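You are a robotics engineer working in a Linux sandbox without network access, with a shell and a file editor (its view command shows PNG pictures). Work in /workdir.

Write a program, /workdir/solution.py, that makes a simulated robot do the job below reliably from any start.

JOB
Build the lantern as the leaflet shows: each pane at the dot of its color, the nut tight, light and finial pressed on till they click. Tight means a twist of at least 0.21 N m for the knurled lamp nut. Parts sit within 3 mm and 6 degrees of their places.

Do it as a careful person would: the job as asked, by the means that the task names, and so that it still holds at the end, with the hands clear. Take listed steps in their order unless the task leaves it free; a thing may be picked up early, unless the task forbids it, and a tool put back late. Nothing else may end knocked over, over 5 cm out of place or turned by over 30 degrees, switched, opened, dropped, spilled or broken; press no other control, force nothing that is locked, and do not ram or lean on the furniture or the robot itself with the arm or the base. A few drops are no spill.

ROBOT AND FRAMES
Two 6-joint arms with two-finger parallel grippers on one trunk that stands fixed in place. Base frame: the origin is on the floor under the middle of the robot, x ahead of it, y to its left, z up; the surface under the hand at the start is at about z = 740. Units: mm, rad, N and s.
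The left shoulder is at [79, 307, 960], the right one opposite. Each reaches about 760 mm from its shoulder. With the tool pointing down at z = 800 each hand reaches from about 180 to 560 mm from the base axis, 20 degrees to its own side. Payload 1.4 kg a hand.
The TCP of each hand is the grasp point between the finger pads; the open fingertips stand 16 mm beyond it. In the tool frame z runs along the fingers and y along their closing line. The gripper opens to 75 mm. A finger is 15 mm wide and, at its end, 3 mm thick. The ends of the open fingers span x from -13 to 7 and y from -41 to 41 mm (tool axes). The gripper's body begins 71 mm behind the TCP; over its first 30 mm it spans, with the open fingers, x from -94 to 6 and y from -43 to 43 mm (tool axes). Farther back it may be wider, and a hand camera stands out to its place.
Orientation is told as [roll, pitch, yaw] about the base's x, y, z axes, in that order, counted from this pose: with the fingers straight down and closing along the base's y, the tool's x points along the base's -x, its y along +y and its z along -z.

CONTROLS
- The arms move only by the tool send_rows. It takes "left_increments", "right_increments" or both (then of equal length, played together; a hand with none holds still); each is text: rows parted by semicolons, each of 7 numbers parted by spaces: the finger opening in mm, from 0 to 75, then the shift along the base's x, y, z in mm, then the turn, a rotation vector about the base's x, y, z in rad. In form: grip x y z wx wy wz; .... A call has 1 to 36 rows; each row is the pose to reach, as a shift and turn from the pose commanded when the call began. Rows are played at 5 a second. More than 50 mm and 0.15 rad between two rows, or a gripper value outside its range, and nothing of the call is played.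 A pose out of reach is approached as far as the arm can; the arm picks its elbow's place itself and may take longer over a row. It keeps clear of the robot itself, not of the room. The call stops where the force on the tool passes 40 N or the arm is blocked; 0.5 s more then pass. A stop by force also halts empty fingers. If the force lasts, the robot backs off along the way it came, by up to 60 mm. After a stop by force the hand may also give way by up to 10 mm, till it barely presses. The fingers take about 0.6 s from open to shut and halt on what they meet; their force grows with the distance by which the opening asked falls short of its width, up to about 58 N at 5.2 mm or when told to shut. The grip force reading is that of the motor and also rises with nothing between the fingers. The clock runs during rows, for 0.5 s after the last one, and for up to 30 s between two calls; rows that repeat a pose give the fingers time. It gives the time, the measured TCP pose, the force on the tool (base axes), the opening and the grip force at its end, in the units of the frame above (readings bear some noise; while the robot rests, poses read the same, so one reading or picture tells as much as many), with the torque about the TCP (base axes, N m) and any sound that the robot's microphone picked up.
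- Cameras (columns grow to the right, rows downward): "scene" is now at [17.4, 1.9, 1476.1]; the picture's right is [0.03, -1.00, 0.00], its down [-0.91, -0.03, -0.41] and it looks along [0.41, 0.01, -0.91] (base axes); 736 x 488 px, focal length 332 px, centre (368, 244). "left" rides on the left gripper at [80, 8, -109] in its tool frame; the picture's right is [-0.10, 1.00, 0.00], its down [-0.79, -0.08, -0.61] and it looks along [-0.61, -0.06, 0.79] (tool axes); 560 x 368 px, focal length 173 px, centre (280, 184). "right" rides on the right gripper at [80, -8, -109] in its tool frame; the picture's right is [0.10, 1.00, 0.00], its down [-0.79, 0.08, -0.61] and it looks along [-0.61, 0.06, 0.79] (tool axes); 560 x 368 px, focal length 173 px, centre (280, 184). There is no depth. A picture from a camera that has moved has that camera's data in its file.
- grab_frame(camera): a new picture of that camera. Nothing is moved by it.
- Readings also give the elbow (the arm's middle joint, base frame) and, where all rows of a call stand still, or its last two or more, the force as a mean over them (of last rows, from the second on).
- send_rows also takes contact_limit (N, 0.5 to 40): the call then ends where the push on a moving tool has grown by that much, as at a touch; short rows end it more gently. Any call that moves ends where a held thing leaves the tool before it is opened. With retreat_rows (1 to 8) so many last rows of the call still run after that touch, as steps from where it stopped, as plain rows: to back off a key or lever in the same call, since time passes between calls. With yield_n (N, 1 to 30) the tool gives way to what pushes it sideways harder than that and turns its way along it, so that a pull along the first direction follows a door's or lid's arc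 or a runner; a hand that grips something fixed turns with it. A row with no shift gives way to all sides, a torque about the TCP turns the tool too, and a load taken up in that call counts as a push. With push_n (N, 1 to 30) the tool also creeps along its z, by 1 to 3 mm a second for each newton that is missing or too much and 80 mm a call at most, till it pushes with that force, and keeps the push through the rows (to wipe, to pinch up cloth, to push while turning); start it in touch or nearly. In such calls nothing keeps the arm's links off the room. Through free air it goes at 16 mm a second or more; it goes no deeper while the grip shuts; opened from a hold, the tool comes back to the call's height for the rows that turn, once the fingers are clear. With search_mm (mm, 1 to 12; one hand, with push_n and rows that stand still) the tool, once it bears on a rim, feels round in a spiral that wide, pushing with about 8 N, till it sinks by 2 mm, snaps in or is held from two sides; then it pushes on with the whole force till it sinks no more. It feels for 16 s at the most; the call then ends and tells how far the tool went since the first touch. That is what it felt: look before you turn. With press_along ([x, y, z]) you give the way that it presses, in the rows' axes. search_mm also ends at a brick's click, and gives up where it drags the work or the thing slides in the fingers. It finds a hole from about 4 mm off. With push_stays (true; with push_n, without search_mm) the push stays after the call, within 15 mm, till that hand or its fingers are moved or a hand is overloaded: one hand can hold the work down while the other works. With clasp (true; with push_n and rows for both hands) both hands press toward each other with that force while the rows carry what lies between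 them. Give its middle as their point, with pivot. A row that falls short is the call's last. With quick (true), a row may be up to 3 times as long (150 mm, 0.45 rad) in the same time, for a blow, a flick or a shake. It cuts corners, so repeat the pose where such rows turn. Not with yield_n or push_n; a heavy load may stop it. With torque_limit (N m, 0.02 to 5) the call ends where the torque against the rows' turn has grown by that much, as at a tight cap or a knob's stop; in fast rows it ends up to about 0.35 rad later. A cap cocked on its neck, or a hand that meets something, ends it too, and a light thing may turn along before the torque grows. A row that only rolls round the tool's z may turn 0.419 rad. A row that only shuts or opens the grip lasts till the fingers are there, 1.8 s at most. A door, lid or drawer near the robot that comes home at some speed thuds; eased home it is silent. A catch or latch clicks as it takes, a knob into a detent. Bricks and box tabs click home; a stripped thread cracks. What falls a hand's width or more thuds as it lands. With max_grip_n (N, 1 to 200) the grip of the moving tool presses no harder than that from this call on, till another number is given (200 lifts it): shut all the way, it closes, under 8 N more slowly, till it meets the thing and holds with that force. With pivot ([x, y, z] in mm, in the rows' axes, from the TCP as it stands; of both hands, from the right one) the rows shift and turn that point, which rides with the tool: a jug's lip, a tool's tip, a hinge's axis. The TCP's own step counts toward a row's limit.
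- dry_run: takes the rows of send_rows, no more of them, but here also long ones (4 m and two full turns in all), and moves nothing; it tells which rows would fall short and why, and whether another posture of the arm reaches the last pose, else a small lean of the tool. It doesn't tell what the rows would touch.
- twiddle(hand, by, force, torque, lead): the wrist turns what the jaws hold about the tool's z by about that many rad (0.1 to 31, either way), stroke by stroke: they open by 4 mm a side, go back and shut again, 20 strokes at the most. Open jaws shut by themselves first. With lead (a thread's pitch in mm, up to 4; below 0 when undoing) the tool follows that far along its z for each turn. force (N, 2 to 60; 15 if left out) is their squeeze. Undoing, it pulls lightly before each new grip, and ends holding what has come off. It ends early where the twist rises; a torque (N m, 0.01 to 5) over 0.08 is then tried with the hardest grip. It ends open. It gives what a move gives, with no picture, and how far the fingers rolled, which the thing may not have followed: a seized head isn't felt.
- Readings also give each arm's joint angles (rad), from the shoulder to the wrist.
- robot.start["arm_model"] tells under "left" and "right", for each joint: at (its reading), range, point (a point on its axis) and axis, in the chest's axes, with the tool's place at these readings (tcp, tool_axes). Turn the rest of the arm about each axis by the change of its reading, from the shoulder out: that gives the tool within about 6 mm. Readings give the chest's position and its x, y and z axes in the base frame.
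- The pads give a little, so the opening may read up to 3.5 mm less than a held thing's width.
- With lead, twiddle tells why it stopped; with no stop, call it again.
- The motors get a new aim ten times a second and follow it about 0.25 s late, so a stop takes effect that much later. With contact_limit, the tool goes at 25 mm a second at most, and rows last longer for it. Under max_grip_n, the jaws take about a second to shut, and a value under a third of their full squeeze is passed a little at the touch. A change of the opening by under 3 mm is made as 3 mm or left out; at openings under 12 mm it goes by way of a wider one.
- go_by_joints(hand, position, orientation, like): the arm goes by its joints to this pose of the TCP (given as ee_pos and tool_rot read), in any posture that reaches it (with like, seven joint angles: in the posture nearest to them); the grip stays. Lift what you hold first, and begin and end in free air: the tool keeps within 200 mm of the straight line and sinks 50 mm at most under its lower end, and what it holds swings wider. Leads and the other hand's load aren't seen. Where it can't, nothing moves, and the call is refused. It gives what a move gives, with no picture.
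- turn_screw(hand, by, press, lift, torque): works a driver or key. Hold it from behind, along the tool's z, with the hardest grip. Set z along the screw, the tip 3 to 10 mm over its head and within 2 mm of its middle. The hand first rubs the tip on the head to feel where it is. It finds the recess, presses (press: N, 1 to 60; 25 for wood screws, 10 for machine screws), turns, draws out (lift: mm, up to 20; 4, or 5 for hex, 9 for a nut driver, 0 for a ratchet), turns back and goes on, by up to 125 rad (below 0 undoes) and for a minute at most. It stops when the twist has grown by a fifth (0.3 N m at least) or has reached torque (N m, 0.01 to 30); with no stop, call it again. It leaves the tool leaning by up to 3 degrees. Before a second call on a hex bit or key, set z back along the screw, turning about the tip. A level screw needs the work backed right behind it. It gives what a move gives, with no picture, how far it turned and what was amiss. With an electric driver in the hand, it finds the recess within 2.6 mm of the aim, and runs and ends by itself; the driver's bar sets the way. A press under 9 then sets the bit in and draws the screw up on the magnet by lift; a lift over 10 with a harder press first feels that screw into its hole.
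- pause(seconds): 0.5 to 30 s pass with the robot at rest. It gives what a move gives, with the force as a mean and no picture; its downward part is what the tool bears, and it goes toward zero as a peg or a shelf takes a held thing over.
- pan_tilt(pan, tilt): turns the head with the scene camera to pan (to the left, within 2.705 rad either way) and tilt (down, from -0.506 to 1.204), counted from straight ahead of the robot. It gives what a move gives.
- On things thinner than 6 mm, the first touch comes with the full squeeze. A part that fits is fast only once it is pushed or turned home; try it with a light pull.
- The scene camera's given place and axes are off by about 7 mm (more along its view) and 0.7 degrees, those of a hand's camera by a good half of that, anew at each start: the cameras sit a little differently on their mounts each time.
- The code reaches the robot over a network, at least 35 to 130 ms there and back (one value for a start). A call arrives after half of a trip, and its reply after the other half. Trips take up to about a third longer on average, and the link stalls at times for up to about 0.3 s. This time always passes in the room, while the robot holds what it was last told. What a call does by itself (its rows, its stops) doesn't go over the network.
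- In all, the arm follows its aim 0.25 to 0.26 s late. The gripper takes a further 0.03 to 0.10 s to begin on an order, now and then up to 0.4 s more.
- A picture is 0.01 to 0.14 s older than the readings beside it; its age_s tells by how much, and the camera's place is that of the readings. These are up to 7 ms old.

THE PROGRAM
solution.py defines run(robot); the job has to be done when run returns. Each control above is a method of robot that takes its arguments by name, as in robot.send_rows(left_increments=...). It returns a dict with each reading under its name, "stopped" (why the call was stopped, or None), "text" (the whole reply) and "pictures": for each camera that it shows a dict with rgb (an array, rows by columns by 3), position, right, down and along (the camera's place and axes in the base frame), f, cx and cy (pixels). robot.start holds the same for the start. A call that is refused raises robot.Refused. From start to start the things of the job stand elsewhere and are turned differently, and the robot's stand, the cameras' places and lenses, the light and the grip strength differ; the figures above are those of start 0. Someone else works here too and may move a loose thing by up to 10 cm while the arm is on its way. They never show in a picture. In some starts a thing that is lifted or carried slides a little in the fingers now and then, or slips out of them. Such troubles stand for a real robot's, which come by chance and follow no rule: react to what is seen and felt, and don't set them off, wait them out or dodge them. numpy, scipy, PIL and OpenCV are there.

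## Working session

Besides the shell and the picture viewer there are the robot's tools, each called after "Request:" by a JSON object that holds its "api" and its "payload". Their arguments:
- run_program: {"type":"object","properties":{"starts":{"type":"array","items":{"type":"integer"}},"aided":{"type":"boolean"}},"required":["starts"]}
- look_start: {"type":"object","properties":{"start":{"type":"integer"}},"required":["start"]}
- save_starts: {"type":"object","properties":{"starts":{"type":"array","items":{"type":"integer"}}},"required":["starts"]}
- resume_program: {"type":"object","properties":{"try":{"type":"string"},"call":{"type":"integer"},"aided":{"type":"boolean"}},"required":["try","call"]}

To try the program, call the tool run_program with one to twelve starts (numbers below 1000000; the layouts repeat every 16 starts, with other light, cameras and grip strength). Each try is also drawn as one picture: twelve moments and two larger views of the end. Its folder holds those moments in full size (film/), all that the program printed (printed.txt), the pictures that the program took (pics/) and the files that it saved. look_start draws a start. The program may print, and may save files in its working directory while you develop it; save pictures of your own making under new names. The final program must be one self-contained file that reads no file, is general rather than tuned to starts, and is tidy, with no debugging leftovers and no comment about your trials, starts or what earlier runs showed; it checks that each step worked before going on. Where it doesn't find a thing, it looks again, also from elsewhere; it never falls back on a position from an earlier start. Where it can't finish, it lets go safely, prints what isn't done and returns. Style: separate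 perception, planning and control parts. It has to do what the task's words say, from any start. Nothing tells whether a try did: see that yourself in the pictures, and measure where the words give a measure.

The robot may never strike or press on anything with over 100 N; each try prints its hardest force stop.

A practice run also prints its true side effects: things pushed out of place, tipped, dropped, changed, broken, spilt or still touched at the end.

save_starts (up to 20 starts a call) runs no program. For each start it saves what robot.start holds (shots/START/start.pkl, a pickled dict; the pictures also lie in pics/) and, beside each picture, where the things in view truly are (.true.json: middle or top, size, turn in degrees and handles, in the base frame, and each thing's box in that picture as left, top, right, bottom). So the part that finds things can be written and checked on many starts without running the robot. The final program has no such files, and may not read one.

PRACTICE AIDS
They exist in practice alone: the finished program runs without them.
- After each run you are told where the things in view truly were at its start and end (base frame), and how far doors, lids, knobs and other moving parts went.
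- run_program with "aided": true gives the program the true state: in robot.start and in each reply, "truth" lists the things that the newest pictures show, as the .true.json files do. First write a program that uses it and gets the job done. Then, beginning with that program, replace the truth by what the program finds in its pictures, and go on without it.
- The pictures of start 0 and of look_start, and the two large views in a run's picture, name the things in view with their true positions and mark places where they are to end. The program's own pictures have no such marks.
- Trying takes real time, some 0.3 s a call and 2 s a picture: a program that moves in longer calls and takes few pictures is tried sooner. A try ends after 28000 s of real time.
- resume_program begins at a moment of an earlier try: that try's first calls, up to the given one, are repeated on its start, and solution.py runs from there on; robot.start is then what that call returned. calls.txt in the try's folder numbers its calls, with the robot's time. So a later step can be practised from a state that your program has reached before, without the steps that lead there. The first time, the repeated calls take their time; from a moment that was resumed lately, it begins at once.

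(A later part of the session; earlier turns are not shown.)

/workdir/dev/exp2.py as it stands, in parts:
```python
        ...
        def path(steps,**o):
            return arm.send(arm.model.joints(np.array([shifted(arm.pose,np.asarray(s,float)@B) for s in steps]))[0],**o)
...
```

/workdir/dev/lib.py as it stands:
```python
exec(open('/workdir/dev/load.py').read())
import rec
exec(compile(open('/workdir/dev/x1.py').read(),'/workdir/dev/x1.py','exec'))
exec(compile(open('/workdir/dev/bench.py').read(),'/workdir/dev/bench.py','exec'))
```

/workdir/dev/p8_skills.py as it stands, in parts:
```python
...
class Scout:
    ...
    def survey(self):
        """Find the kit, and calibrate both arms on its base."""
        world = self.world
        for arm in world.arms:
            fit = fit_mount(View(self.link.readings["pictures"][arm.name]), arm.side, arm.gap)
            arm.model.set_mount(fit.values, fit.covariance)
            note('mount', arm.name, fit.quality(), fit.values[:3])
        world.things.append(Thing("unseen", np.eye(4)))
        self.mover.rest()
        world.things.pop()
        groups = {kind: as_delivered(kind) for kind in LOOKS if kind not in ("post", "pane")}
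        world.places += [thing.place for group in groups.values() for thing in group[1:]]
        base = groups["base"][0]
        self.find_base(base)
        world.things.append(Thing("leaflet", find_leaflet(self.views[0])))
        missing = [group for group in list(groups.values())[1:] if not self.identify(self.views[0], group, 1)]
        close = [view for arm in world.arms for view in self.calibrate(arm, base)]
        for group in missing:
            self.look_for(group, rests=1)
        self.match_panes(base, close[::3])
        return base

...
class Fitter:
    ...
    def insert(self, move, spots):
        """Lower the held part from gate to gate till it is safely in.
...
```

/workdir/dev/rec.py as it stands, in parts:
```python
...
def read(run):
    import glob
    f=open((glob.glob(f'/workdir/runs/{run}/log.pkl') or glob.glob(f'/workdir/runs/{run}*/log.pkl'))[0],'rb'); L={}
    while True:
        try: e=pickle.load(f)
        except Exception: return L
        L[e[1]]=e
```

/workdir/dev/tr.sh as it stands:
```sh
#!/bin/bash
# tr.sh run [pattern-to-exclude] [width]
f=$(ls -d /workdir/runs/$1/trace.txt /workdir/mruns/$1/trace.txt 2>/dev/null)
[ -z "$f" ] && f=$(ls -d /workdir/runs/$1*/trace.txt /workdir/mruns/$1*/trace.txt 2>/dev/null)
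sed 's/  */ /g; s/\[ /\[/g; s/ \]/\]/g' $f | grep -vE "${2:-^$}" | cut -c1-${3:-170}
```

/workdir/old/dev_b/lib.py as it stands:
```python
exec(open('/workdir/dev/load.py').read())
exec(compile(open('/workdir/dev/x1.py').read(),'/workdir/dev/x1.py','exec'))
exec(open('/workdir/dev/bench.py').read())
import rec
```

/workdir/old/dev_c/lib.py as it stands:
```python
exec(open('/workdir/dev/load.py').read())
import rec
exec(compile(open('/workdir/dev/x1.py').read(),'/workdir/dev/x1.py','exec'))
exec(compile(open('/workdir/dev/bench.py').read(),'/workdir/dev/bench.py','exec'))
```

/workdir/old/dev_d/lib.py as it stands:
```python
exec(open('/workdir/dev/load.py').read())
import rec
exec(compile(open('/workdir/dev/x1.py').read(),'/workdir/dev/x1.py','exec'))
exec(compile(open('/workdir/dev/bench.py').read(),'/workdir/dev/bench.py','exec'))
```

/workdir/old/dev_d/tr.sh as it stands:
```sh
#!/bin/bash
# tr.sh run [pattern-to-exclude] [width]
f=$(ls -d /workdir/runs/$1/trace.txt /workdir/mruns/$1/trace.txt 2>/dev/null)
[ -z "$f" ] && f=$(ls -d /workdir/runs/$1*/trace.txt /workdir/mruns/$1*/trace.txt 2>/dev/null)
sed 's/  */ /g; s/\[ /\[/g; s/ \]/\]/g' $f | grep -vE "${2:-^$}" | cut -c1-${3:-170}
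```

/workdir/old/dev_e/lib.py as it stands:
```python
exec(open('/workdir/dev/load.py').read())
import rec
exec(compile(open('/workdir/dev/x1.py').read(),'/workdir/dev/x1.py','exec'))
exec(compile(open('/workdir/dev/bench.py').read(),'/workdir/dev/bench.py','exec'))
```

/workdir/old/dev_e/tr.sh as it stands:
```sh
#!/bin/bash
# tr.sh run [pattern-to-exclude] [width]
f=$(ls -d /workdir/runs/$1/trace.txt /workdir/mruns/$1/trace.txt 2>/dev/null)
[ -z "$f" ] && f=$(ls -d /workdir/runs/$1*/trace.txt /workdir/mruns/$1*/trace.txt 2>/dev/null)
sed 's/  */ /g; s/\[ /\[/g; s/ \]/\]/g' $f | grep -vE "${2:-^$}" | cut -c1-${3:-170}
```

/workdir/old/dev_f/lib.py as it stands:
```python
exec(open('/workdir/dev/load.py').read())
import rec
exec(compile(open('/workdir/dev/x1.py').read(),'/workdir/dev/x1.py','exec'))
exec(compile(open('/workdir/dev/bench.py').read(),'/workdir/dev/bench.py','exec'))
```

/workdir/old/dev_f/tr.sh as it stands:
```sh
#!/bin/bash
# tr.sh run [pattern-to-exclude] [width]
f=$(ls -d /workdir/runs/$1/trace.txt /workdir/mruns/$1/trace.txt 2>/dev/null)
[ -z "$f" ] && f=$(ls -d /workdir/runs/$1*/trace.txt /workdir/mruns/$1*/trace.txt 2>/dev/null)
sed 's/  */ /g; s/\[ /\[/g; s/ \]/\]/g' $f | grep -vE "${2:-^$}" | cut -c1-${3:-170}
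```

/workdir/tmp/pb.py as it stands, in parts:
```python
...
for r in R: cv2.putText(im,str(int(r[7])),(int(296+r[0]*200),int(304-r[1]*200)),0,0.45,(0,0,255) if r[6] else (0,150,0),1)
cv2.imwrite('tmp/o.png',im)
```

Request:
{"api": "run_program", "payload": {"starts": [43,44,45,46,47,48,49,50,51,52,53,54]}}

```text
start 43: the program ran to its end; ended at 1205 s after 689 calls; force stops 0; side effects: none; picture: runs/037_start43/film.png
truly, at the start (base frame, mm): diffuser tube middle [296.0, 39.0, 770.0], turned -24.0 degrees; lantern post middle [491.0, 360.0, 807.0], turned -77.0 degrees; lantern post middle [501.0, 313.0, 807.0], turned -77.0 degrees; lantern post middle [512.0, 266.0, 807.0], turned -77.0 degrees; lantern post middle [537.0, 370.0, 807.0], turned -77.0 degrees; lantern post middle [548.0, 323.0, 807.0], turned -77.0 degrees; lantern post middle [559.0, 277.0, 807.0], turned -77.0 degrees; red resin pane middle [526.0, -182.0, 793.0], turned 9.0 degrees; orange resin pane middle [511.0, -81.0, 793.0], turned 9.0 degrees; yellow resin pane middle [536.0, -249.0, 793.0], turned 9.0 degrees; green resin pane middle [521.0, -148.0, 793.0], turned 9.0 degrees; blue resin pane middle [531.0, -215.0, 793.0], turned 9.0 degrees; purple resin pane middle [516.0, -114.0, 793.0], turned 9.0 degrees; lantern roof middle [330.0, 353.0, 751.0], turned 20.0 degrees; roof cap middle [646.0, -122.0, 745.0], turned 47.0 degrees; resin bead middle [301.0, 180.0, 749.0], turned -14.0 degrees
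truly, at the end (base frame, mm): lantern post middle [526.0, 77.0, 807.0], turned -150.0 degrees; lantern post middle [466.0, 43.0, 807.0], turned -90.0 degrees; lantern post middle [525.0, 145.0, 807.0], turned -89.0 degrees; lantern post middle [407.0, 145.0, 807.0], turned -90.0 degrees; lantern post middle [408.0, 76.0, 807.0], turned -150.0 degrees; red resin pane middle [496.0, 60.0, 811.0], turned 30.0 degrees; blue resin pane middle [408.0, 111.0, 811.0], turned 90.0 degrees; purple resin pane middle [437.0, 59.0, 811.0], turned 150.0 degrees; lantern roof middle [466.0, 110.0, 871.0], turned -30.0 degrees; roof cap middle [466.0, 111.0, 887.0], turned 109.0 degrees; resin bead middle [467.0, 111.0, 912.0], turned -31.0 degrees; knurled lamp nut middle [466.0, 111.0, 897.0], turned 55.0 degrees; brass finial middle [466.0, 111.0, 937.0], turned -82.0 degrees; post holder middle [527.0, 317.0, 752.0], turned -77.0 degrees
done: light
done: tube
done: post
done: pane
done: roof
done: cap
done: nut
done: bead
done: finial
the lantern is built

start 44: the program ran to its end; ended at 1088 s after 606 calls; force stops 0; side effects: none; picture: runs/037_start44/film.png
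truly, at the start (base frame, mm): diffuser tube middle [387.0, -487.0, 770.0], turned -168.0 degrees; lantern post middle [541.0, 204.0, 807.0], turned -116.0 degrees; lantern post middle [519.0, 160.0, 807.0], turned -116.0 degrees; lantern post middle [498.0, 117.0, 807.0], turned -116.0 degrees; lantern post middle [584.0, 182.0, 807.0], turned -116.0 degrees; lantern post middle [562.0, 139.0, 807.0], turned -116.0 degrees; lantern post middle [541.0, 96.0, 807.0], turned -116.0 degrees; red resin pane middle [477.0, -393.0, 793.0], turned -11.0 degrees; orange resin pane middle [495.0, -292.0, 793.0], turned -11.0 degrees; yellow resin pane middle [464.0, -459.0, 793.0], turned -11.0 degrees; green resin pane middle [483.0, -359.0, 793.0], turned -11.0 degrees; blue resin pane middle [470.0, -426.0, 793.0], turned -11.0 degrees; purple resin pane middle [489.0, -326.0, 793.0], turned -11.0 degrees; lantern roof middle [341.0, 223.0, 751.0], turned -34.0 degrees; roof cap middle [344.0, -400.0, 745.0], turned 139.0 degrees; resin bead middle [655.0, -337.0, 749.0], turned 133.0 degrees
truly, at the end (base frame, mm): lantern post middle [359.0, -58.0, 807.0], turned -90.0 degrees; lantern post middle [417.0, -160.0, 807.0], turned -90.0 degrees; lantern post middle [418.0, -24.0, 807.0], turned -150.0 degrees; lantern post middle [359.0, -126.0, 807.0], turned -150.0 degrees; green resin pane middle [389.0, -41.0, 811.0], turned 30.0 degrees; blue resin pane middle [359.0, -91.0, 811.0], turned 89.0 degrees; purple resin pane middle [388.0, -143.0, 811.0], turned -30.0 degrees; lantern roof middle [418.0, -92.0, 871.0], turned -91.0 degrees; roof cap middle [418.0, -92.0, 887.0], turned -161.0 degrees; resin bead middle [418.0, -93.0, 912.0], turned -161.0 degrees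; knurled lamp nut middle [418.0, -92.0, 897.0], turned 22.0 degrees; brass finial middle [418.0, -92.0, 937.0], turned -95.0 degrees; minute hand middle [346.0, 535.0, 759.0], turned -90.0 degrees; hour hand middle [336.0, 573.0, 759.0], turned -90.0 degrees; peg board middle [342.0, 585.0, 749.0], turned -90.0 degrees; pane holder middle [480.0, -376.0, 752.0], turned -101.0 degrees
done: light
done: tube
done: post
done: pane
done: roof
done: cap
done: nut
done: bead
done: finial
the lantern is built

start 45: the program ran to its end; ended at 1002 s after 544 calls; force stops 0; side effects: none; picture: runs/037_start45/film.png
truly, at the start (base frame, mm): diffuser tube middle [556.0, -291.0, 770.0], turned -149.0 degrees; lantern post middle [457.0, 369.0, 807.0], turned -118.0 degrees; lantern post middle [434.0, 326.0, 807.0], turned -118.0 degrees; lantern post middle [412.0, 284.0, 807.0], turned -118.0 degrees; lantern post middle [499.0, 346.0, 807.0], turned -118.0 degrees; lantern post middle [477.0, 304.0, 807.0], turned -118.0 degrees; lantern post middle [454.0, 261.0, 807.0], turned -118.0 degrees; red resin pane middle [459.0, -138.0, 793.0], turned -13.0 degrees; orange resin pane middle [483.0, -39.0, 793.0], turned -13.0 degrees; yellow resin pane middle [443.0, -204.0, 793.0], turned -13.0 degrees; green resin pane middle [467.0, -105.0, 793.0], turned -13.0 degrees; blue resin pane middle [451.0, -171.0, 793.0], turned -13.0 degrees; purple resin pane middle [475.0, -72.0, 793.0], turned -13.0 degrees; lantern roof middle [259.0, 399.0, 751.0], turned -1.0 degrees; roof cap middle [319.0, -49.0, 745.0], turned -177.0 degrees; resin bead middle [288.0, -154.0, 749.0], turned -56.0 degrees
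truly, at the end (base frame, mm): lantern post middle [309.0, 79.0, 807.0], turned -150.0 degrees; lantern post middle [462.0, 161.0, 749.0], turned 24.0 degrees; lantern post middle [368.0, 45.0, 807.0], turned -90.0 degrees; lantern post middle [309.0, 147.0, 807.0], turned 150.0 degrees; red resin pane middle [459.0, -138.0, 793.0], turned -13.0 degrees; orange resin pane middle [483.0, -39.0, 793.0], turned -13.0 degrees; yellow resin pane middle [502.0, 180.0, 742.0], turned 24.0 degrees; green resin pane middle [467.0, -105.0, 793.0], turned -13.0 degrees; blue resin pane middle [451.0, -171.0, 793.0], turned -13.0 degrees; purple resin pane middle [475.0, -72.0, 793.0], turned -13.0 degrees; lantern roof middle [368.0, 113.0, 871.0], turned -90.0 degrees; roof cap middle [367.0, 113.0, 887.0], turned 168.0 degrees; resin bead middle [367.0, 113.0, 912.0], turned -51.0 degrees; knurled lamp nut middle [368.0, 113.0, 897.0], turned -39.0 degrees; brass finial middle [368.0, 113.0, 937.0], turned -115.0 degrees; post holder middle [459.0, 315.0, 752.0], turned -118.0 degrees
done: light
done: tube
done: post
trouble: the pane is not where it was
trouble: no hand can bring a pane to its place
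trouble: no hand can bring a pane to its place
trouble: no hand can bring a pane to its place
done: roof
done: cap
trouble: the nut has left the right hand
done: nut
done: bead
done: finial
not done: pane, pane, pane, pane, pane, pane

start 46: the program ran to its end; ended at 1163 s after 641 calls; force stops 0; side effects: none; picture: runs/037_start46/film.png
truly, at the start (base frame, mm): diffuser tube middle [232.0, -269.0, 770.0], turned 32.0 degrees; lantern post middle [496.0, 345.0, 807.0], turned -97.0 degrees; lantern post middle [490.0, 297.0, 807.0], turned -97.0 degrees; lantern post middle [484.0, 249.0, 807.0], turned -97.0 degrees; lantern post middle [544.0, 339.0, 807.0], turned -97.0 degrees; lantern post middle [538.0, 291.0, 807.0], turned -97.0 degrees; lantern post middle [532.0, 243.0, 807.0], turned -97.0 degrees; red resin pane middle [538.0, -188.0, 793.0], turned -10.0 degrees; orange resin pane middle [556.0, -87.0, 793.0], turned -10.0 degrees; yellow resin pane middle [526.0, -255.0, 793.0], turned -10.0 degrees; green resin pane middle [544.0, -154.0, 793.0], turned -10.0 degrees; blue resin pane middle [532.0, -221.0, 793.0], turned -10.0 degrees; purple resin pane middle [550.0, -121.0, 793.0], turned -10.0 degrees; lantern roof middle [335.0, 391.0, 751.0], turned -15.0 degrees; roof cap middle [317.0, -363.0, 745.0], turned -87.0 degrees; resin bead middle [242.0, 204.0, 749.0], turned -29.0 degrees
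truly, at the end (base frame, mm): lantern post middle [421.0, 132.0, 807.0], turned -149.0 degrees; lantern post middle [480.0, 30.0, 807.0], turned -149.0 degrees; lantern post middle [362.0, 97.0, 807.0], turned -90.0 degrees; lantern post middle [363.0, 29.0, 807.0], turned -149.0 degrees; lantern post middle [422.0, -5.0, 807.0], turned -89.0 degrees; red resin pane middle [452.0, 13.0, 811.0], turned 31.0 degrees; blue resin pane middle [362.0, 62.0, 811.0], turned 91.0 degrees; purple resin pane middle [392.0, 12.0, 811.0], turned -29.0 degrees; lantern roof middle [421.0, 63.0, 871.0], turned -90.0 degrees; roof cap middle [421.0, 63.0, 887.0], turned -10.0 degrees; resin bead middle [422.0, 63.0, 912.0], turned 24.0 degrees; knurled lamp nut middle [421.0, 64.0, 897.0], turned -97.0 degrees; brass finial middle [421.0, 64.0, 937.0], turned -118.0 degrees; center cap middle [316.0, 649.0, 761.0], turned -90.0 degrees; minute hand middle [346.0, 685.0, 759.0], turned -90.0 degrees; post holder middle [517.0, 294.0, 752.0], turned -97.0 degrees
done: light
done: tube
done: post
done: pane
done: roof
done: cap
done: nut
done: bead
done: finial
the lantern is built

start 47: the program ran to its end; ended at 1190 s after 636 calls; force stops 0; side effects: none; picture: runs/037_start47/film.png
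truly, at the start (base frame, mm): diffuser tube middle [608.0, -266.0, 770.0], turned 54.0 degrees; lantern post middle [472.0, 250.0, 807.0], turned -91.0 degrees; lantern post middle [471.0, 202.0, 807.0], turned -91.0 degrees; lantern post middle [470.0, 154.0, 807.0], turned -91.0 degrees; lantern post middle [520.0, 249.0, 807.0], turned -91.0 degrees; lantern post middle [519.0, 201.0, 807.0], turned -91.0 degrees; lantern post middle [518.0, 153.0, 807.0], turned -91.0 degrees; red resin pane middle [495.0, -302.0, 793.0], turned 0.0 degrees; orange resin pane middle [495.0, -200.0, 793.0], turned 0.0 degrees; green resin pane middle [495.0, -268.0, 793.0], turned 0.0 degrees; blue resin pane middle [495.0, -336.0, 793.0], turned 0.0 degrees; purple resin pane middle [495.0, -234.0, 793.0], turned 0.0 degrees; lantern roof middle [315.0, 186.0, 751.0], turned -134.0 degrees; roof cap middle [262.0, -329.0, 745.0], turned -134.0 degrees; resin bead middle [234.0, -67.0, 749.0], turned 173.0 degrees; lantern light middle [394.0, -233.0, 751.0], turned -77.0 degrees
truly, at the end (base frame, mm): lantern post middle [474.0, -5.0, 807.0], turned -89.0 degrees; lantern post middle [356.0, -7.0, 807.0], turned -90.0 degrees; lantern post middle [475.0, -74.0, 807.0], turned -29.0 degrees; lantern post middle [357.0, -75.0, 807.0], turned -149.0 degrees; lantern post middle [414.0, 28.0, 807.0], turned -149.0 degrees; lantern post middle [416.0, -108.0, 807.0], turned -89.0 degrees; green resin pane middle [386.0, 10.0, 811.0], turned 31.0 degrees; blue resin pane middle [357.0, -40.0, 811.0], turned 91.0 degrees; purple resin pane middle [387.0, -92.0, 811.0], turned -29.0 degrees; lantern roof middle [415.0, -40.0, 871.0], turned -150.0 degrees; roof cap middle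 [415.0, -40.0, 887.0], turned -25.0 degrees; resin bead middle [415.0, -41.0, 912.0], turned -126.0 degrees; knurled lamp nut middle [415.0, -40.0, 897.0], turned 54.0 degrees; brass finial middle [415.0, -40.0, 937.0], turned -71.0 degrees; center cap middle [316.0, 549.0, 761.0], turned -90.0 degrees; minute hand middle [346.0, 585.0, 759.0], turned -90.0 degrees
done: light
done: tube
done: post
done: pane
done: roof
trouble: the cap is not where it was
done: cap
done: nut
done: bead
done: finial
the lantern is built

start 48: the program ran to its end; ended at 1256 s after 663 calls; force stops 0; side effects: none; picture: runs/037_start48/film.png
truly, at the start (base frame, mm): diffuser tube middle [516.0, -374.0, 770.0], turned 14.0 degrees; lantern post middle [415.0, 251.0, 807.0], turned -75.0 degrees; lantern post middle [427.0, 204.0, 807.0], turned -75.0 degrees; lantern post middle [439.0, 158.0, 807.0], turned -75.0 degrees; lantern post middle [461.0, 263.0, 807.0], turned -75.0 degrees; lantern post middle [473.0, 217.0, 807.0], turned -75.0 degrees; lantern post middle [486.0, 170.0, 807.0], turned -75.0 degrees; red resin pane middle [437.0, -234.0, 793.0], turned 12.0 degrees; orange resin pane middle [416.0, -134.0, 793.0], turned 12.0 degrees; yellow resin pane middle [452.0, -300.0, 793.0], turned 12.0 degrees; green resin pane middle [430.0, -200.0, 793.0], turned 12.0 degrees; blue resin pane middle [445.0, -267.0, 793.0], turned 12.0 degrees; purple resin pane middle [423.0, -167.0, 793.0], turned 12.0 degrees; lantern roof middle [257.0, 257.0, 751.0], turned -31.0 degrees; roof cap middle [239.0, -102.0, 745.0], turned -145.0 degrees; resin bead middle [402.0, -376.0, 749.0], turned -157.0 degrees
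truly, at the end (base frame, mm): lantern post middle [367.0, -58.0, 807.0], turned -90.0 degrees; lantern post middle [308.0, -24.0, 807.0], turned -150.0 degrees; lantern post middle [426.0, -23.0, 807.0], turned -150.0 degrees; lantern post middle [367.0, 78.0, 807.0], turned -150.0 degrees; lantern post middle [308.0, 44.0, 807.0], turned -90.0 degrees; red resin pane middle [397.0, -41.0, 811.0], turned 30.0 degrees; green resin pane middle [337.0, 61.0, 811.0], turned 30.0 degrees; blue resin pane middle [308.0, 10.0, 811.0], turned 90.0 degrees; purple resin pane middle [338.0, -41.0, 811.0], turned -30.0 degrees; lantern roof middle [367.0, 10.0, 871.0], turned 31.0 degrees; roof cap middle [367.0, 10.0, 887.0], turned 33.0 degrees; resin bead middle [367.0, 11.0, 912.0], turned -73.0 degrees; knurled lamp nut middle [367.0, 11.0, 897.0], turned 180.0 degrees; brass finial middle [367.0, 11.0, 937.0], turned -124.0 degrees; center cap middle [266.0, 599.0, 761.0], turned -90.0 degrees; minute hand middle [296.0, 635.0, 759.0], turned -90.0 degrees
done: light
done: tube
done: post
done: pane
done: roof
trouble: the cap has left the left hand
done: cap
done: nut
done: bead
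trouble: the finial is not where it was
done: finial
the lantern is built

start 49: the program ran to its end; ended at 1163 s after 640 calls; force stops 0; side effects: none; picture: runs/037_start49/film.png
truly, at the start (base frame, mm): diffuser tube middle [473.0, -449.0, 770.0], turned -84.0 degrees; lantern post middle [475.0, 232.0, 807.0], turned -87.0 degrees; lantern post middle [478.0, 184.0, 807.0], turned -87.0 degrees; lantern post middle [481.0, 136.0, 807.0], turned -87.0 degrees; lantern post middle [523.0, 235.0, 807.0], turned -87.0 degrees; lantern post middle [526.0, 187.0, 807.0], turned -87.0 degrees; lantern post middle [529.0, 139.0, 807.0], turned -87.0 degrees; red resin pane middle [483.0, -275.0, 793.0], turned 0.0 degrees; orange resin pane middle [482.0, -173.0, 793.0], turned 0.0 degrees; yellow resin pane middle [483.0, -343.0, 793.0], turned 0.0 degrees; green resin pane middle [483.0, -241.0, 793.0], turned 0.0 degrees; blue resin pane middle [483.0, -309.0, 793.0], turned 0.0 degrees; purple resin pane middle [482.0, -207.0, 793.0], turned 0.0 degrees; lantern roof middle [329.0, 199.0, 751.0], turned -18.0 degrees; roof cap middle [586.0, -361.0, 745.0], turned 127.0 degrees; resin bead middle [277.0, -59.0, 749.0], turned 76.0 degrees
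truly, at the end (base frame, mm): lantern post middle [357.0, -74.0, 807.0], turned -150.0 degrees; lantern post middle [475.0, -74.0, 807.0], turned -30.0 degrees; lantern post middle [416.0, -108.0, 807.0], turned -90.0 degrees; lantern post middle [416.0, 28.0, 807.0], turned -30.0 degrees; lantern post middle [357.0, -6.0, 807.0], turned -90.0 degrees; green resin pane middle [386.0, 10.0, 811.0], turned 30.0 degrees; blue resin pane middle [357.0, -40.0, 811.0], turned 91.0 degrees; purple resin pane middle [386.0, -92.0, 811.0], turned -30.0 degrees; lantern roof middle [416.0, -40.0, 871.0], turned -29.0 degrees; roof cap middle [416.0, -40.0, 887.0], turned 174.0 degrees; resin bead middle [416.0, -41.0, 912.0], turned 18.0 degrees; knurled lamp nut middle [416.0, -40.0, 897.0], turned -47.0 degrees; brass finial middle [416.0, -40.0, 937.0], turned -115.0 degrees; center cap middle [316.0, 549.0, 761.0], turned -90.0 degrees; minute hand middle [346.0, 585.0, 759.0], turned -90.0 degrees; hour hand middle [336.0, 623.0, 759.0], turned -90.0 degrees
done: light
done: tube
done: post
done: pane
trouble: the roof is not where it was
done: roof
done: cap
done: nut
done: bead
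done: finial
the lantern is built

start 50: the program ran to its end; ended at 1300 s after 699 calls; force stops 0; side effects: none; picture: runs/037_start50/film.png
truly, at the start (base frame, mm): diffuser tube middle [236.0, -234.0, 770.0], turned -177.0 degrees; lantern post middle [491.0, 266.0, 807.0], turned -98.0 degrees; lantern post middle [484.0, 218.0, 807.0], turned -98.0 degrees; lantern post middle [476.0, 171.0, 807.0], turned -98.0 degrees; lantern post middle [538.0, 259.0, 807.0], turned -98.0 degrees; lantern post middle [531.0, 211.0, 807.0], turned -98.0 degrees; lantern post middle [524.0, 164.0, 807.0], turned -98.0 degrees; red resin pane middle [452.0, -266.0, 793.0], turned 19.0 degrees; orange resin pane middle [420.0, -170.0, 793.0], turned 19.0 degrees; yellow resin pane middle [474.0, -330.0, 793.0], turned 19.0 degrees; green resin pane middle [442.0, -234.0, 793.0], turned 19.0 degrees; blue resin pane middle [463.0, -298.0, 793.0], turned 19.0 degrees; purple resin pane middle [431.0, -202.0, 793.0], turned 19.0 degrees; lantern roof middle [319.0, 281.0, 751.0], turned 162.0 degrees; roof cap middle [591.0, 22.0, 745.0], turned 167.0 degrees; resin bead middle [370.0, -415.0, 749.0], turned 154.0 degrees
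truly, at the end (base frame, mm): lantern post middle [475.0, 44.0, 807.0], turned -90.0 degrees; lantern post middle [476.0, -24.0, 807.0], turned -150.0 degrees; lantern post middle [417.0, -58.0, 807.0], turned -90.0 degrees; lantern post middle [358.0, 43.0, 807.0], turned -91.0 degrees; lantern post middle [358.0, -25.0, 807.0], turned -150.0 degrees; lantern post middle [417.0, 78.0, 807.0], turned -150.0 degrees; red resin pane middle [447.0, -41.0, 811.0], turned 30.0 degrees; yellow resin pane middle [446.0, 61.0, 811.0], turned 150.0 degrees; green resin pane middle [387.0, 61.0, 811.0], turned 30.0 degrees; blue resin pane middle [357.0, 10.0, 811.0], turned 90.0 degrees; purple resin pane middle [388.0, -42.0, 811.0], turned -29.0 degrees; lantern roof middle [416.0, 10.0, 871.0], turned 30.0 degrees; roof cap middle [416.0, 10.0, 887.0], turned 137.0 degrees; resin bead middle [416.0, 10.0, 912.0], turned -128.0 degrees; knurled lamp nut middle [416.0, 10.0, 897.0], turned -14.0 degrees; brass finial middle [416.0, 10.0, 937.0], turned -113.0 degrees
done: light
done: tube
done: post
done: pane
done: roof
done: cap
done: nut
done: bead
done: finial
the lantern is built

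start 51: the program ran to its end; ended at 1237 s after 643 calls; force stops 0; side effects: none; picture: runs/037_start51/film.png
truly, at the start (base frame, mm): diffuser tube middle [256.0, 72.0, 770.0], turned 62.0 degrees; lantern post middle [456.0, 362.0, 807.0], turned -78.0 degrees; lantern post middle [466.0, 316.0, 807.0], turned -78.0 degrees; lantern post middle [476.0, 269.0, 807.0], turned -78.0 degrees; lantern post middle [503.0, 373.0, 807.0], turned -78.0 degrees; lantern post middle [513.0, 326.0, 807.0], turned -78.0 degrees; lantern post middle [523.0, 279.0, 807.0], turned -78.0 degrees; red resin pane middle [533.0, -238.0, 793.0], turned 20.0 degrees; orange resin pane middle [498.0, -142.0, 793.0], turned 20.0 degrees; yellow resin pane middle [555.0, -303.0, 793.0], turned 20.0 degrees; green resin pane middle [521.0, -206.0, 793.0], turned 20.0 degrees; blue resin pane middle [544.0, -270.0, 793.0], turned 20.0 degrees; purple resin pane middle [510.0, -174.0, 793.0], turned 20.0 degrees; lantern roof middle [307.0, 418.0, 751.0], turned 118.0 degrees; roof cap middle [329.0, -203.0, 745.0], turned 118.0 degrees; resin bead middle [264.0, 162.0, 749.0], turned -143.0 degrees
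truly, at the end (base frame, mm): lantern post middle [477.0, 32.0, 807.0], turned -151.0 degrees; lantern post middle [361.0, 103.0, 807.0], turned -91.0 degrees; lantern post middle [417.0, -1.0, 807.0], turned -92.0 degrees; lantern post middle [359.0, 35.0, 807.0], turned -32.0 degrees; lantern post middle [422.0, 136.0, 807.0], turned -152.0 degrees; red resin pane middle [448.0, 16.0, 811.0], turned 28.0 degrees; green resin pane middle [391.0, 119.0, 811.0], turned 28.0 degrees; blue resin pane middle [360.0, 69.0, 811.0], turned 88.0 degrees; purple resin pane middle [389.0, 17.0, 811.0], turned -32.0 degrees; lantern roof middle [419.0, 68.0, 871.0], turned 29.0 degrees; roof cap middle [419.0, 68.0, 887.0], turned 137.0 degrees; resin bead middle [419.0, 67.0, 912.0], turned -115.0 degrees; knurled lamp nut middle [419.0, 67.0, 897.0], turned -29.0 degrees; brass finial middle [419.0, 67.0, 937.0], turned -109.0 degrees; post holder middle [492.0, 320.0, 752.0], turned -78.0 degrees; center cap middle [316.0, 649.0, 761.0], turned -90.0 degrees
done: light
done: tube
done: post
done: pane
done: roof
done: cap
done: nut
done: bead
done: finial
the lantern is built

start 52: the program ran to its end; ended at 1367 s after 732 calls; force stops 1, the hardest at 40 N; side effects: none; picture: runs/037_start52/film.png
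truly, at the start (base frame, mm): diffuser tube middle [591.0, 133.0, 770.0], turned -160.0 degrees; lantern post middle [543.0, 358.0, 807.0], turned -125.0 degrees; lantern post middle [515.0, 319.0, 807.0], turned -125.0 degrees; lantern post middle [488.0, 280.0, 807.0], turned -125.0 degrees; lantern post middle [582.0, 331.0, 807.0], turned -125.0 degrees; lantern post middle [555.0, 292.0, 807.0], turned -125.0 degrees; lantern post middle [527.0, 252.0, 807.0], turned -125.0 degrees; red resin pane middle [502.0, -149.0, 793.0], turned 1.0 degrees; orange resin pane middle [500.0, -48.0, 793.0], turned 1.0 degrees; yellow resin pane middle [504.0, -217.0, 793.0], turned 1.0 degrees; green resin pane middle [501.0, -115.0, 793.0], turned 1.0 degrees; blue resin pane middle [503.0, -183.0, 793.0], turned 1.0 degrees; purple resin pane middle [500.0, -82.0, 793.0], turned 1.0 degrees; lantern roof middle [350.0, 362.0, 751.0], turned -175.0 degrees; roof cap middle [369.0, -280.0, 745.0], turned 77.0 degrees; resin bead middle [233.0, -187.0, 749.0], turned -109.0 degrees
truly, at the end (base frame, mm): lantern post middle [419.0, 183.0, 807.0], turned -150.0 degrees; lantern post middle [480.0, 82.0, 807.0], turned -149.0 degrees; lantern post middle [361.0, 148.0, 807.0], turned 151.0 degrees; lantern post middle [362.0, 80.0, 807.0], turned -149.0 degrees; lantern post middle [421.0, 46.0, 807.0], turned -89.0 degrees; red resin pane middle [450.0, 64.0, 811.0], turned 31.0 degrees; blue resin pane middle [361.0, 114.0, 811.0], turned 91.0 degrees; purple resin pane middle [391.0, 63.0, 811.0], turned -29.0 degrees; lantern roof middle [420.0, 115.0, 871.0], turned 151.0 degrees; roof cap middle [420.0, 115.0, 887.0], turned 106.0 degrees; resin bead middle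 [420.0, 114.0, 912.0], turned -174.0 degrees; knurled lamp nut middle [420.0, 115.0, 897.0], turned -39.0 degrees; brass finial middle [420.0, 115.0, 937.0], turned -128.0 degrees; center cap middle [316.0, 699.0, 761.0], turned -90.0 degrees; post holder middle [538.0, 305.0, 752.0], turned -125.0 degrees; lantern base middle [420.0, 115.0, 836.0], turned -89.0 degrees
done: light
done: tube
done: post
trouble: the right arm cannot go straight there
done: pane
done: roof
trouble: an arm was held up: stopped in row 1 (right hand): the force on the tool passed its limit at 40 N (the readings are from after the stop); the commanded pose is now the measured one
done: cap
done: nut
done: bead
done: finial
the lantern is built

start 53: the program ran to its end; ended at 1213 s after 660 calls; force stops 0; side effects: none; picture: runs/037_start53/film.png
truly, at the start (base frame, mm): diffuser tube middle [574.0, -101.0, 770.0], turned -59.0 degrees; lantern post middle [541.0, 192.0, 807.0], turned -88.0 degrees; lantern post middle [543.0, 144.0, 807.0], turned -88.0 degrees; lantern post middle [545.0, 96.0, 807.0], turned -88.0 degrees; lantern post middle [588.0, 194.0, 807.0], turned -88.0 degrees; lantern post middle [590.0, 146.0, 807.0], turned -88.0 degrees; lantern post middle [592.0, 98.0, 807.0], turned -88.0 degrees; red resin pane middle [520.0, -265.0, 793.0], turned 4.0 degrees; orange resin pane middle [514.0, -163.0, 793.0], turned 4.0 degrees; yellow resin pane middle [525.0, -333.0, 793.0], turned 4.0 degrees; green resin pane middle [518.0, -231.0, 793.0], turned 4.0 degrees; blue resin pane middle [523.0, -299.0, 793.0], turned 4.0 degrees; purple resin pane middle [516.0, -197.0, 793.0], turned 4.0 degrees; lantern roof middle [342.0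, 292.0, 751.0], turned 21.0 degrees; roof cap middle [282.0, -360.0, 745.0], turned -90.0 degrees; resin bead middle [291.0, -141.0, 749.0], turned -10.0 degrees
truly, at the end (base frame, mm): lantern post middle [417.0, -58.0, 807.0], turned -90.0 degrees; lantern post middle [358.0, 45.0, 807.0], turned -90.0 degrees; lantern post middle [476.0, -23.0, 807.0], turned -30.0 degrees; lantern post middle [358.0, -23.0, 807.0], turned -30.0 degrees; lantern post middle [417.0, 79.0, 807.0], turned -150.0 degrees; red resin pane middle [446.0, -41.0, 811.0], turned 30.0 degrees; blue resin pane middle [358.0, 10.0, 811.0], turned 90.0 degrees; purple resin pane middle [387.0, -41.0, 811.0], turned -30.0 degrees; lantern roof middle [417.0, 11.0, 871.0], turned -91.0 degrees; roof cap middle [417.0, 11.0, 887.0], turned 14.0 degrees; resin bead middle [417.0, 10.0, 912.0], turned -25.0 degrees; knurled lamp nut middle [417.0, 11.0, 897.0], turned -25.0 degrees; brass finial middle [417.0, 11.0, 937.0], turned -116.0 degrees; minute hand middle [346.0, 635.0, 759.0], turned -90.0 degrees; hour hand middle [336.0, 673.0, 759.0], turned -90.0 degrees; peg board middle [342.0, 685.0, 749.0], turned -90.0 degrees
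done: light
done: tube
done: post
done: pane
trouble: the roof has left the left hand
done: roof
done: cap
done: nut
done: bead
done: finial
the lantern is built

start 54: the program ran to its end; ended at 1201 s after 657 calls; force stops 0; side effects: none; picture: runs/037_start54/film.png
truly, at the start (base frame, mm): diffuser tube middle [270.0, -396.0, 770.0], turned -165.0 degrees; lantern post middle [473.0, 252.0, 807.0], turned -54.0 degrees; lantern post middle [501.0, 213.0, 807.0], turned -54.0 degrees; lantern post middle [529.0, 174.0, 807.0], turned -54.0 degrees; lantern post middle [512.0, 280.0, 807.0], turned -54.0 degrees; lantern post middle [540.0, 241.0, 807.0], turned -54.0 degrees; lantern post middle [568.0, 202.0, 807.0], turned -54.0 degrees; red resin pane middle [519.0, -269.0, 793.0], turned -3.0 degrees; orange resin pane middle [525.0, -167.0, 793.0], turned -3.0 degrees; yellow resin pane middle [515.0, -337.0, 793.0], turned -3.0 degrees; green resin pane middle [521.0, -235.0, 793.0], turned -3.0 degrees; blue resin pane middle [517.0, -303.0, 793.0], turned -3.0 degrees; purple resin pane middle [523.0, -201.0, 793.0], turned -3.0 degrees; lantern roof middle [308.0, 264.0, 751.0], turned -111.0 degrees; roof cap middle [250.0, -14.0, 745.0], turned -58.0 degrees; resin bead middle [283.0, -77.0, 749.0], turned -164.0 degrees
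truly, at the end (base frame, mm): lantern post middle [417.0, 80.0, 807.0], turned -30.0 degrees; lantern post middle [477.0, -22.0, 807.0], turned -30.0 degrees; lantern post middle [418.0, -56.0, 807.0], turned -90.0 degrees; lantern post middle [359.0, -23.0, 807.0], turned -30.0 degrees; lantern post middle [359.0, 46.0, 807.0], turned -90.0 degrees; red resin pane middle [448.0, -40.0, 811.0], turned 30.0 degrees; blue resin pane middle [359.0, 12.0, 811.0], turned 90.0 degrees; purple resin pane middle [388.0, -40.0, 811.0], turned -30.0 degrees; lantern roof middle [418.0, 11.0, 871.0], turned 150.0 degrees; roof cap middle [418.0, 11.0, 887.0], turned -90.0 degrees; resin bead middle [418.0, 12.0, 912.0], turned -163.0 degrees; knurled lamp nut middle [418.0, 12.0, 897.0], turned 38.0 degrees; brass finial middle [418.0, 12.0, 937.0], turned -124.0 degrees; minute hand middle [346.0, 635.0, 759.0], turned -90.0 degrees; hour hand middle [336.0, 673.0, 759.0], turned -90.0 degrees; peg board middle [342.0, 685.0, 749.0], turned -90.0 degrees
done: light
done: tube
trouble: the posts stand the other way round
done: post
done: pane
done: roof
done: cap
done: nut
done: bead
done: finial
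the lantern is built
```

```bash
cd /workdir; cp solution.py old/solution_037.py; mkdir -p old/dev_g; cp dev/*.py old/dev_g/; python tmp/blocks.py 037 | head -14; for r in runs/037*; do echo -n "$(basename $r | cut -c10-):$(grep -c blocked $r/trace.txt) "; done; echo; dev/tr.sh 037_start45 'settle|fit ' 170 | grep -B48 -A8 "TROUBLE the pane is not"
```

```text
43:3 44:1 45:3 46:3 47:1 48:0 49:2 50:4 51:1 52:2 53:0 54:1 
[278] align 16 [0.3 0.05 0.42] [-0.12 0.04 -0.24]
[279] sank 12 [0.61 0.7 12.27] F [-0.3 -0.5 2.] T [0.02 0.03 0.04] gap 18.0/53 
[280] sank -2 [0.61 0.7 -0.75] F [-2.3 0.6 11.7] T [0.1 0.4 0.02] gap 18.0/53 
[280] at [0.61 0.7 -0.75]
[283] seat post 1 0.78 [0.09 0.22 -0.02 0. 0. -0.01]
[283] checkpoint
[283] MOVE carry pane left 2.87 tilt 55.0 from [448.41 -206.05 746.] to [398.36 162.51 764.] clock 498.4
[283] go [('left', 2, 25)]
[285] aim pane 0.65 [528] [-3.08 0.54 -0.02 -0. 0. 0.]
[285] own 0.52 [109] [-0.16 0.23 -0.14 -0. 0. 0.01]
[287] aim pane 0.64 [499] [0.17 -0.2 0.11 0. -0. -0.]
[287] own 0.73 [95] [-0.12 -0.49 -0.11 0.01 -0. -0.03]
[289] shut [0.18 0.32 0.13] F [-1.4 2.9 0.9] T [-0.02 -0.03 0.02] gap 3.1/53 
[290] go [('left', 3, 31), ('right', 1, 19)]
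[293] measure 0.77 0.46 slid [-0.68 0.63 -0.] dG [-3.38 -0.6 -2.25 -0. -0. -0.] drift [0. 1.29 -0.08]
[293] align 96 [-2.83 1.97 18.52] [0.24 0.73 0.65]
[297] measure 0.77 0.48 slid [0.06 -0.02 -0.] dG [0.18 0.02 -0.26 0. 0. 0.] drift [-0.11 1.41 0.01]
[297] align 96 [-1.01 0. 0.04] [0.16 0.21 -0.06]
[302] measure 0.79 0.48 slid [-0.1 -0.03 -0.] dG [-0.02 -0.03 -0.02 0. -0. -0.] drift [0.03 1.39 -0.01]
[302] align 96 [0.51 0.2 0.34] [-0.11 -0.04 -0.04]
[303] sank 92 [-1.000e-02 4.800e-01 9.138e+01] F [0.1 1. 3.1] T [0.09 0.07 0.01] gap 2.9/53 
[304] sank -2 [6.91 -2.89 3.35] F [0.9 0.8 5.4] T [0.14 0.13 0.] gap 2.9/54 
[306] measure 1.0 0.48 slid [0. 0. 0.] dG [0. 0. 0. 0. 0. 0.] drift [-0.41 0.55 -0.3]
[306] at [6.05 -3.15 3.05]
[306] blocked 1 Gate(height=96.0, tolerance=0.7, feel=False)
[307] align 96 [2.36 -2.24 2.12] [-0.13 -0.53 -0.15]
[312] measure 0.77 0.5 slid [0.15 0.05 -0.] dG [-0.05 0.02 0.25 -0. -0. -0.] drift [-0.28 0.89 -0.13]
[312] align 96 [0.26 -0.28 0.01] [-0.51 -0.2 -0.14]
[313] sank 92 [0.29 -0.81 92.05] F [-0.7 0.7 3.3] T [0.1 0.07 -0.01] gap 2.9/53 
[314] sank -2 [6.43 -3.2 1.25] F [-2.1 1.9 6.6] T [0.22 0.26 0.] gap 2.9/54 
[316] measure 1.0 0.5 slid [0. 0. 0.] dG [0. 0. 0. 0. 0. 0.] drift [-0.48 0.78 -0.29]
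[316] at [6.05 -3.42 1.09]
[316] blocked 2 Gate(height=96.0, tolerance=0.7, feel=False)
[317] go [('right', 2, 13)]
[320] measure 0.79 0.65 slid [0.32 -0.05 0.] dG [-0.16 -0.02 0.17 0. -0. 0.] drift [-0.05 0.36 -0.46]
[320] align 96 [3.14 -2.64 3.88] [-0.88 -0.65 -0.36]
[325] measure 0.8 0.66 slid [0.08 -0.48 -0.] dG [-0.34 -0.02 0.49 -0. -0.01 -0.] drift [0.1 0.29 -0.]
[325] align 96 [0.83 0. -0.31] [-0.36 -0.4 0.26]
[326] sank 92 [9.900e-01 8.000e-02 9.263e+01] F [0.2 -0.4 2.2] T [0.09 0.09 0.01] gap 2.9/53 
[327] sank -2 [5.97 -2.67 1.23] F [-0.3 2.1 6.3] T [0.19 0.25 0.] gap 2.9/53 
[329] measure 1.0 0.63 slid [0. 0. 0.] dG [0. 0. 0. 0. 0. 0.] drift [-0.12 0.52 -0.46]
[329] at [5.47 -2.4 0.77]
[333] seat pane 2 0.31 [-0.03 0.07 18.73 -0. -0. -0.03]
[333] checkpoint
[333] MOVE press_home pane left 0.51 tilt 0.0 from [398.24 162.63 782.73] to [398.27 162.55 764.] clock 584.6
[333] go [('right', 1, 17), ('left', 2, 22)]
[335] aim pane 0.58 [1178] [-1.01 -0.21 -0.27 -0. -0. 0.]
[335] own 0.18 [60] [-0.02 0.02 0. 0. -0. 0.]
[335] TROUBLE the pane is not where it was
[335] checkpoint
[336] go [('left', 2, 11)]
[338] in place? 0.1 [4.000e-02 3.000e-02 9.204e+01]
[338] search pane [0.63, 0.33, 0.27, 0.15] [522.66 135.99 742.]
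[338] checkpoint
[338] TROUBLE no hand can bring a pane to its place
[338] checkpoint
[339] checkpointTraceback (most recent call last):
  File "/workdir/tmp/blocks.py", line 14, in <module>
    show.append(f"{f.split('/')[3][2:]} {m[1]} {desc} g{gate} al [{al}] sank {sank.round(1)} felt {felt.round(1)} {'ok' if ok else 'BLOCK '+at.strip()[6:40]}")
                                                                              ^^^^
NameError: name 'sank' is not defined
```

```bash
cd /workdir; cat > tmp/a9.py <<'E'
import sys; sys.path.insert(0,'/workdir/dev')
from lib import *
R=rec.read(sys.argv[1]); ims=[]
for n in map(int,sys.argv[2:]):
    c,p=list(R[n][3]['pictures'].items())[0]; im=np.ascontiguousarray(p['rgb'][:,:,::-1].astype(np.uint8))
    im=cv2.resize(im,(560,368)) if c=='scene' else im[::-1,::-1].copy()
    cv2.putText(im,f'{n} {c}',(3,14),0,0.5,(0,255,255),1); ims.append(im)
while len(ims)%3: ims.append(ims[0]*0)
cv2.imwrite('tmp/o.png',np.vstack([np.hstack(ims[i:i+3]) for i in range(0,len(ims),3)]))
E
python tmp/a9.py 037_start45 301 302 305 306 319 320 328 329 333
```

```text
(no output)
```

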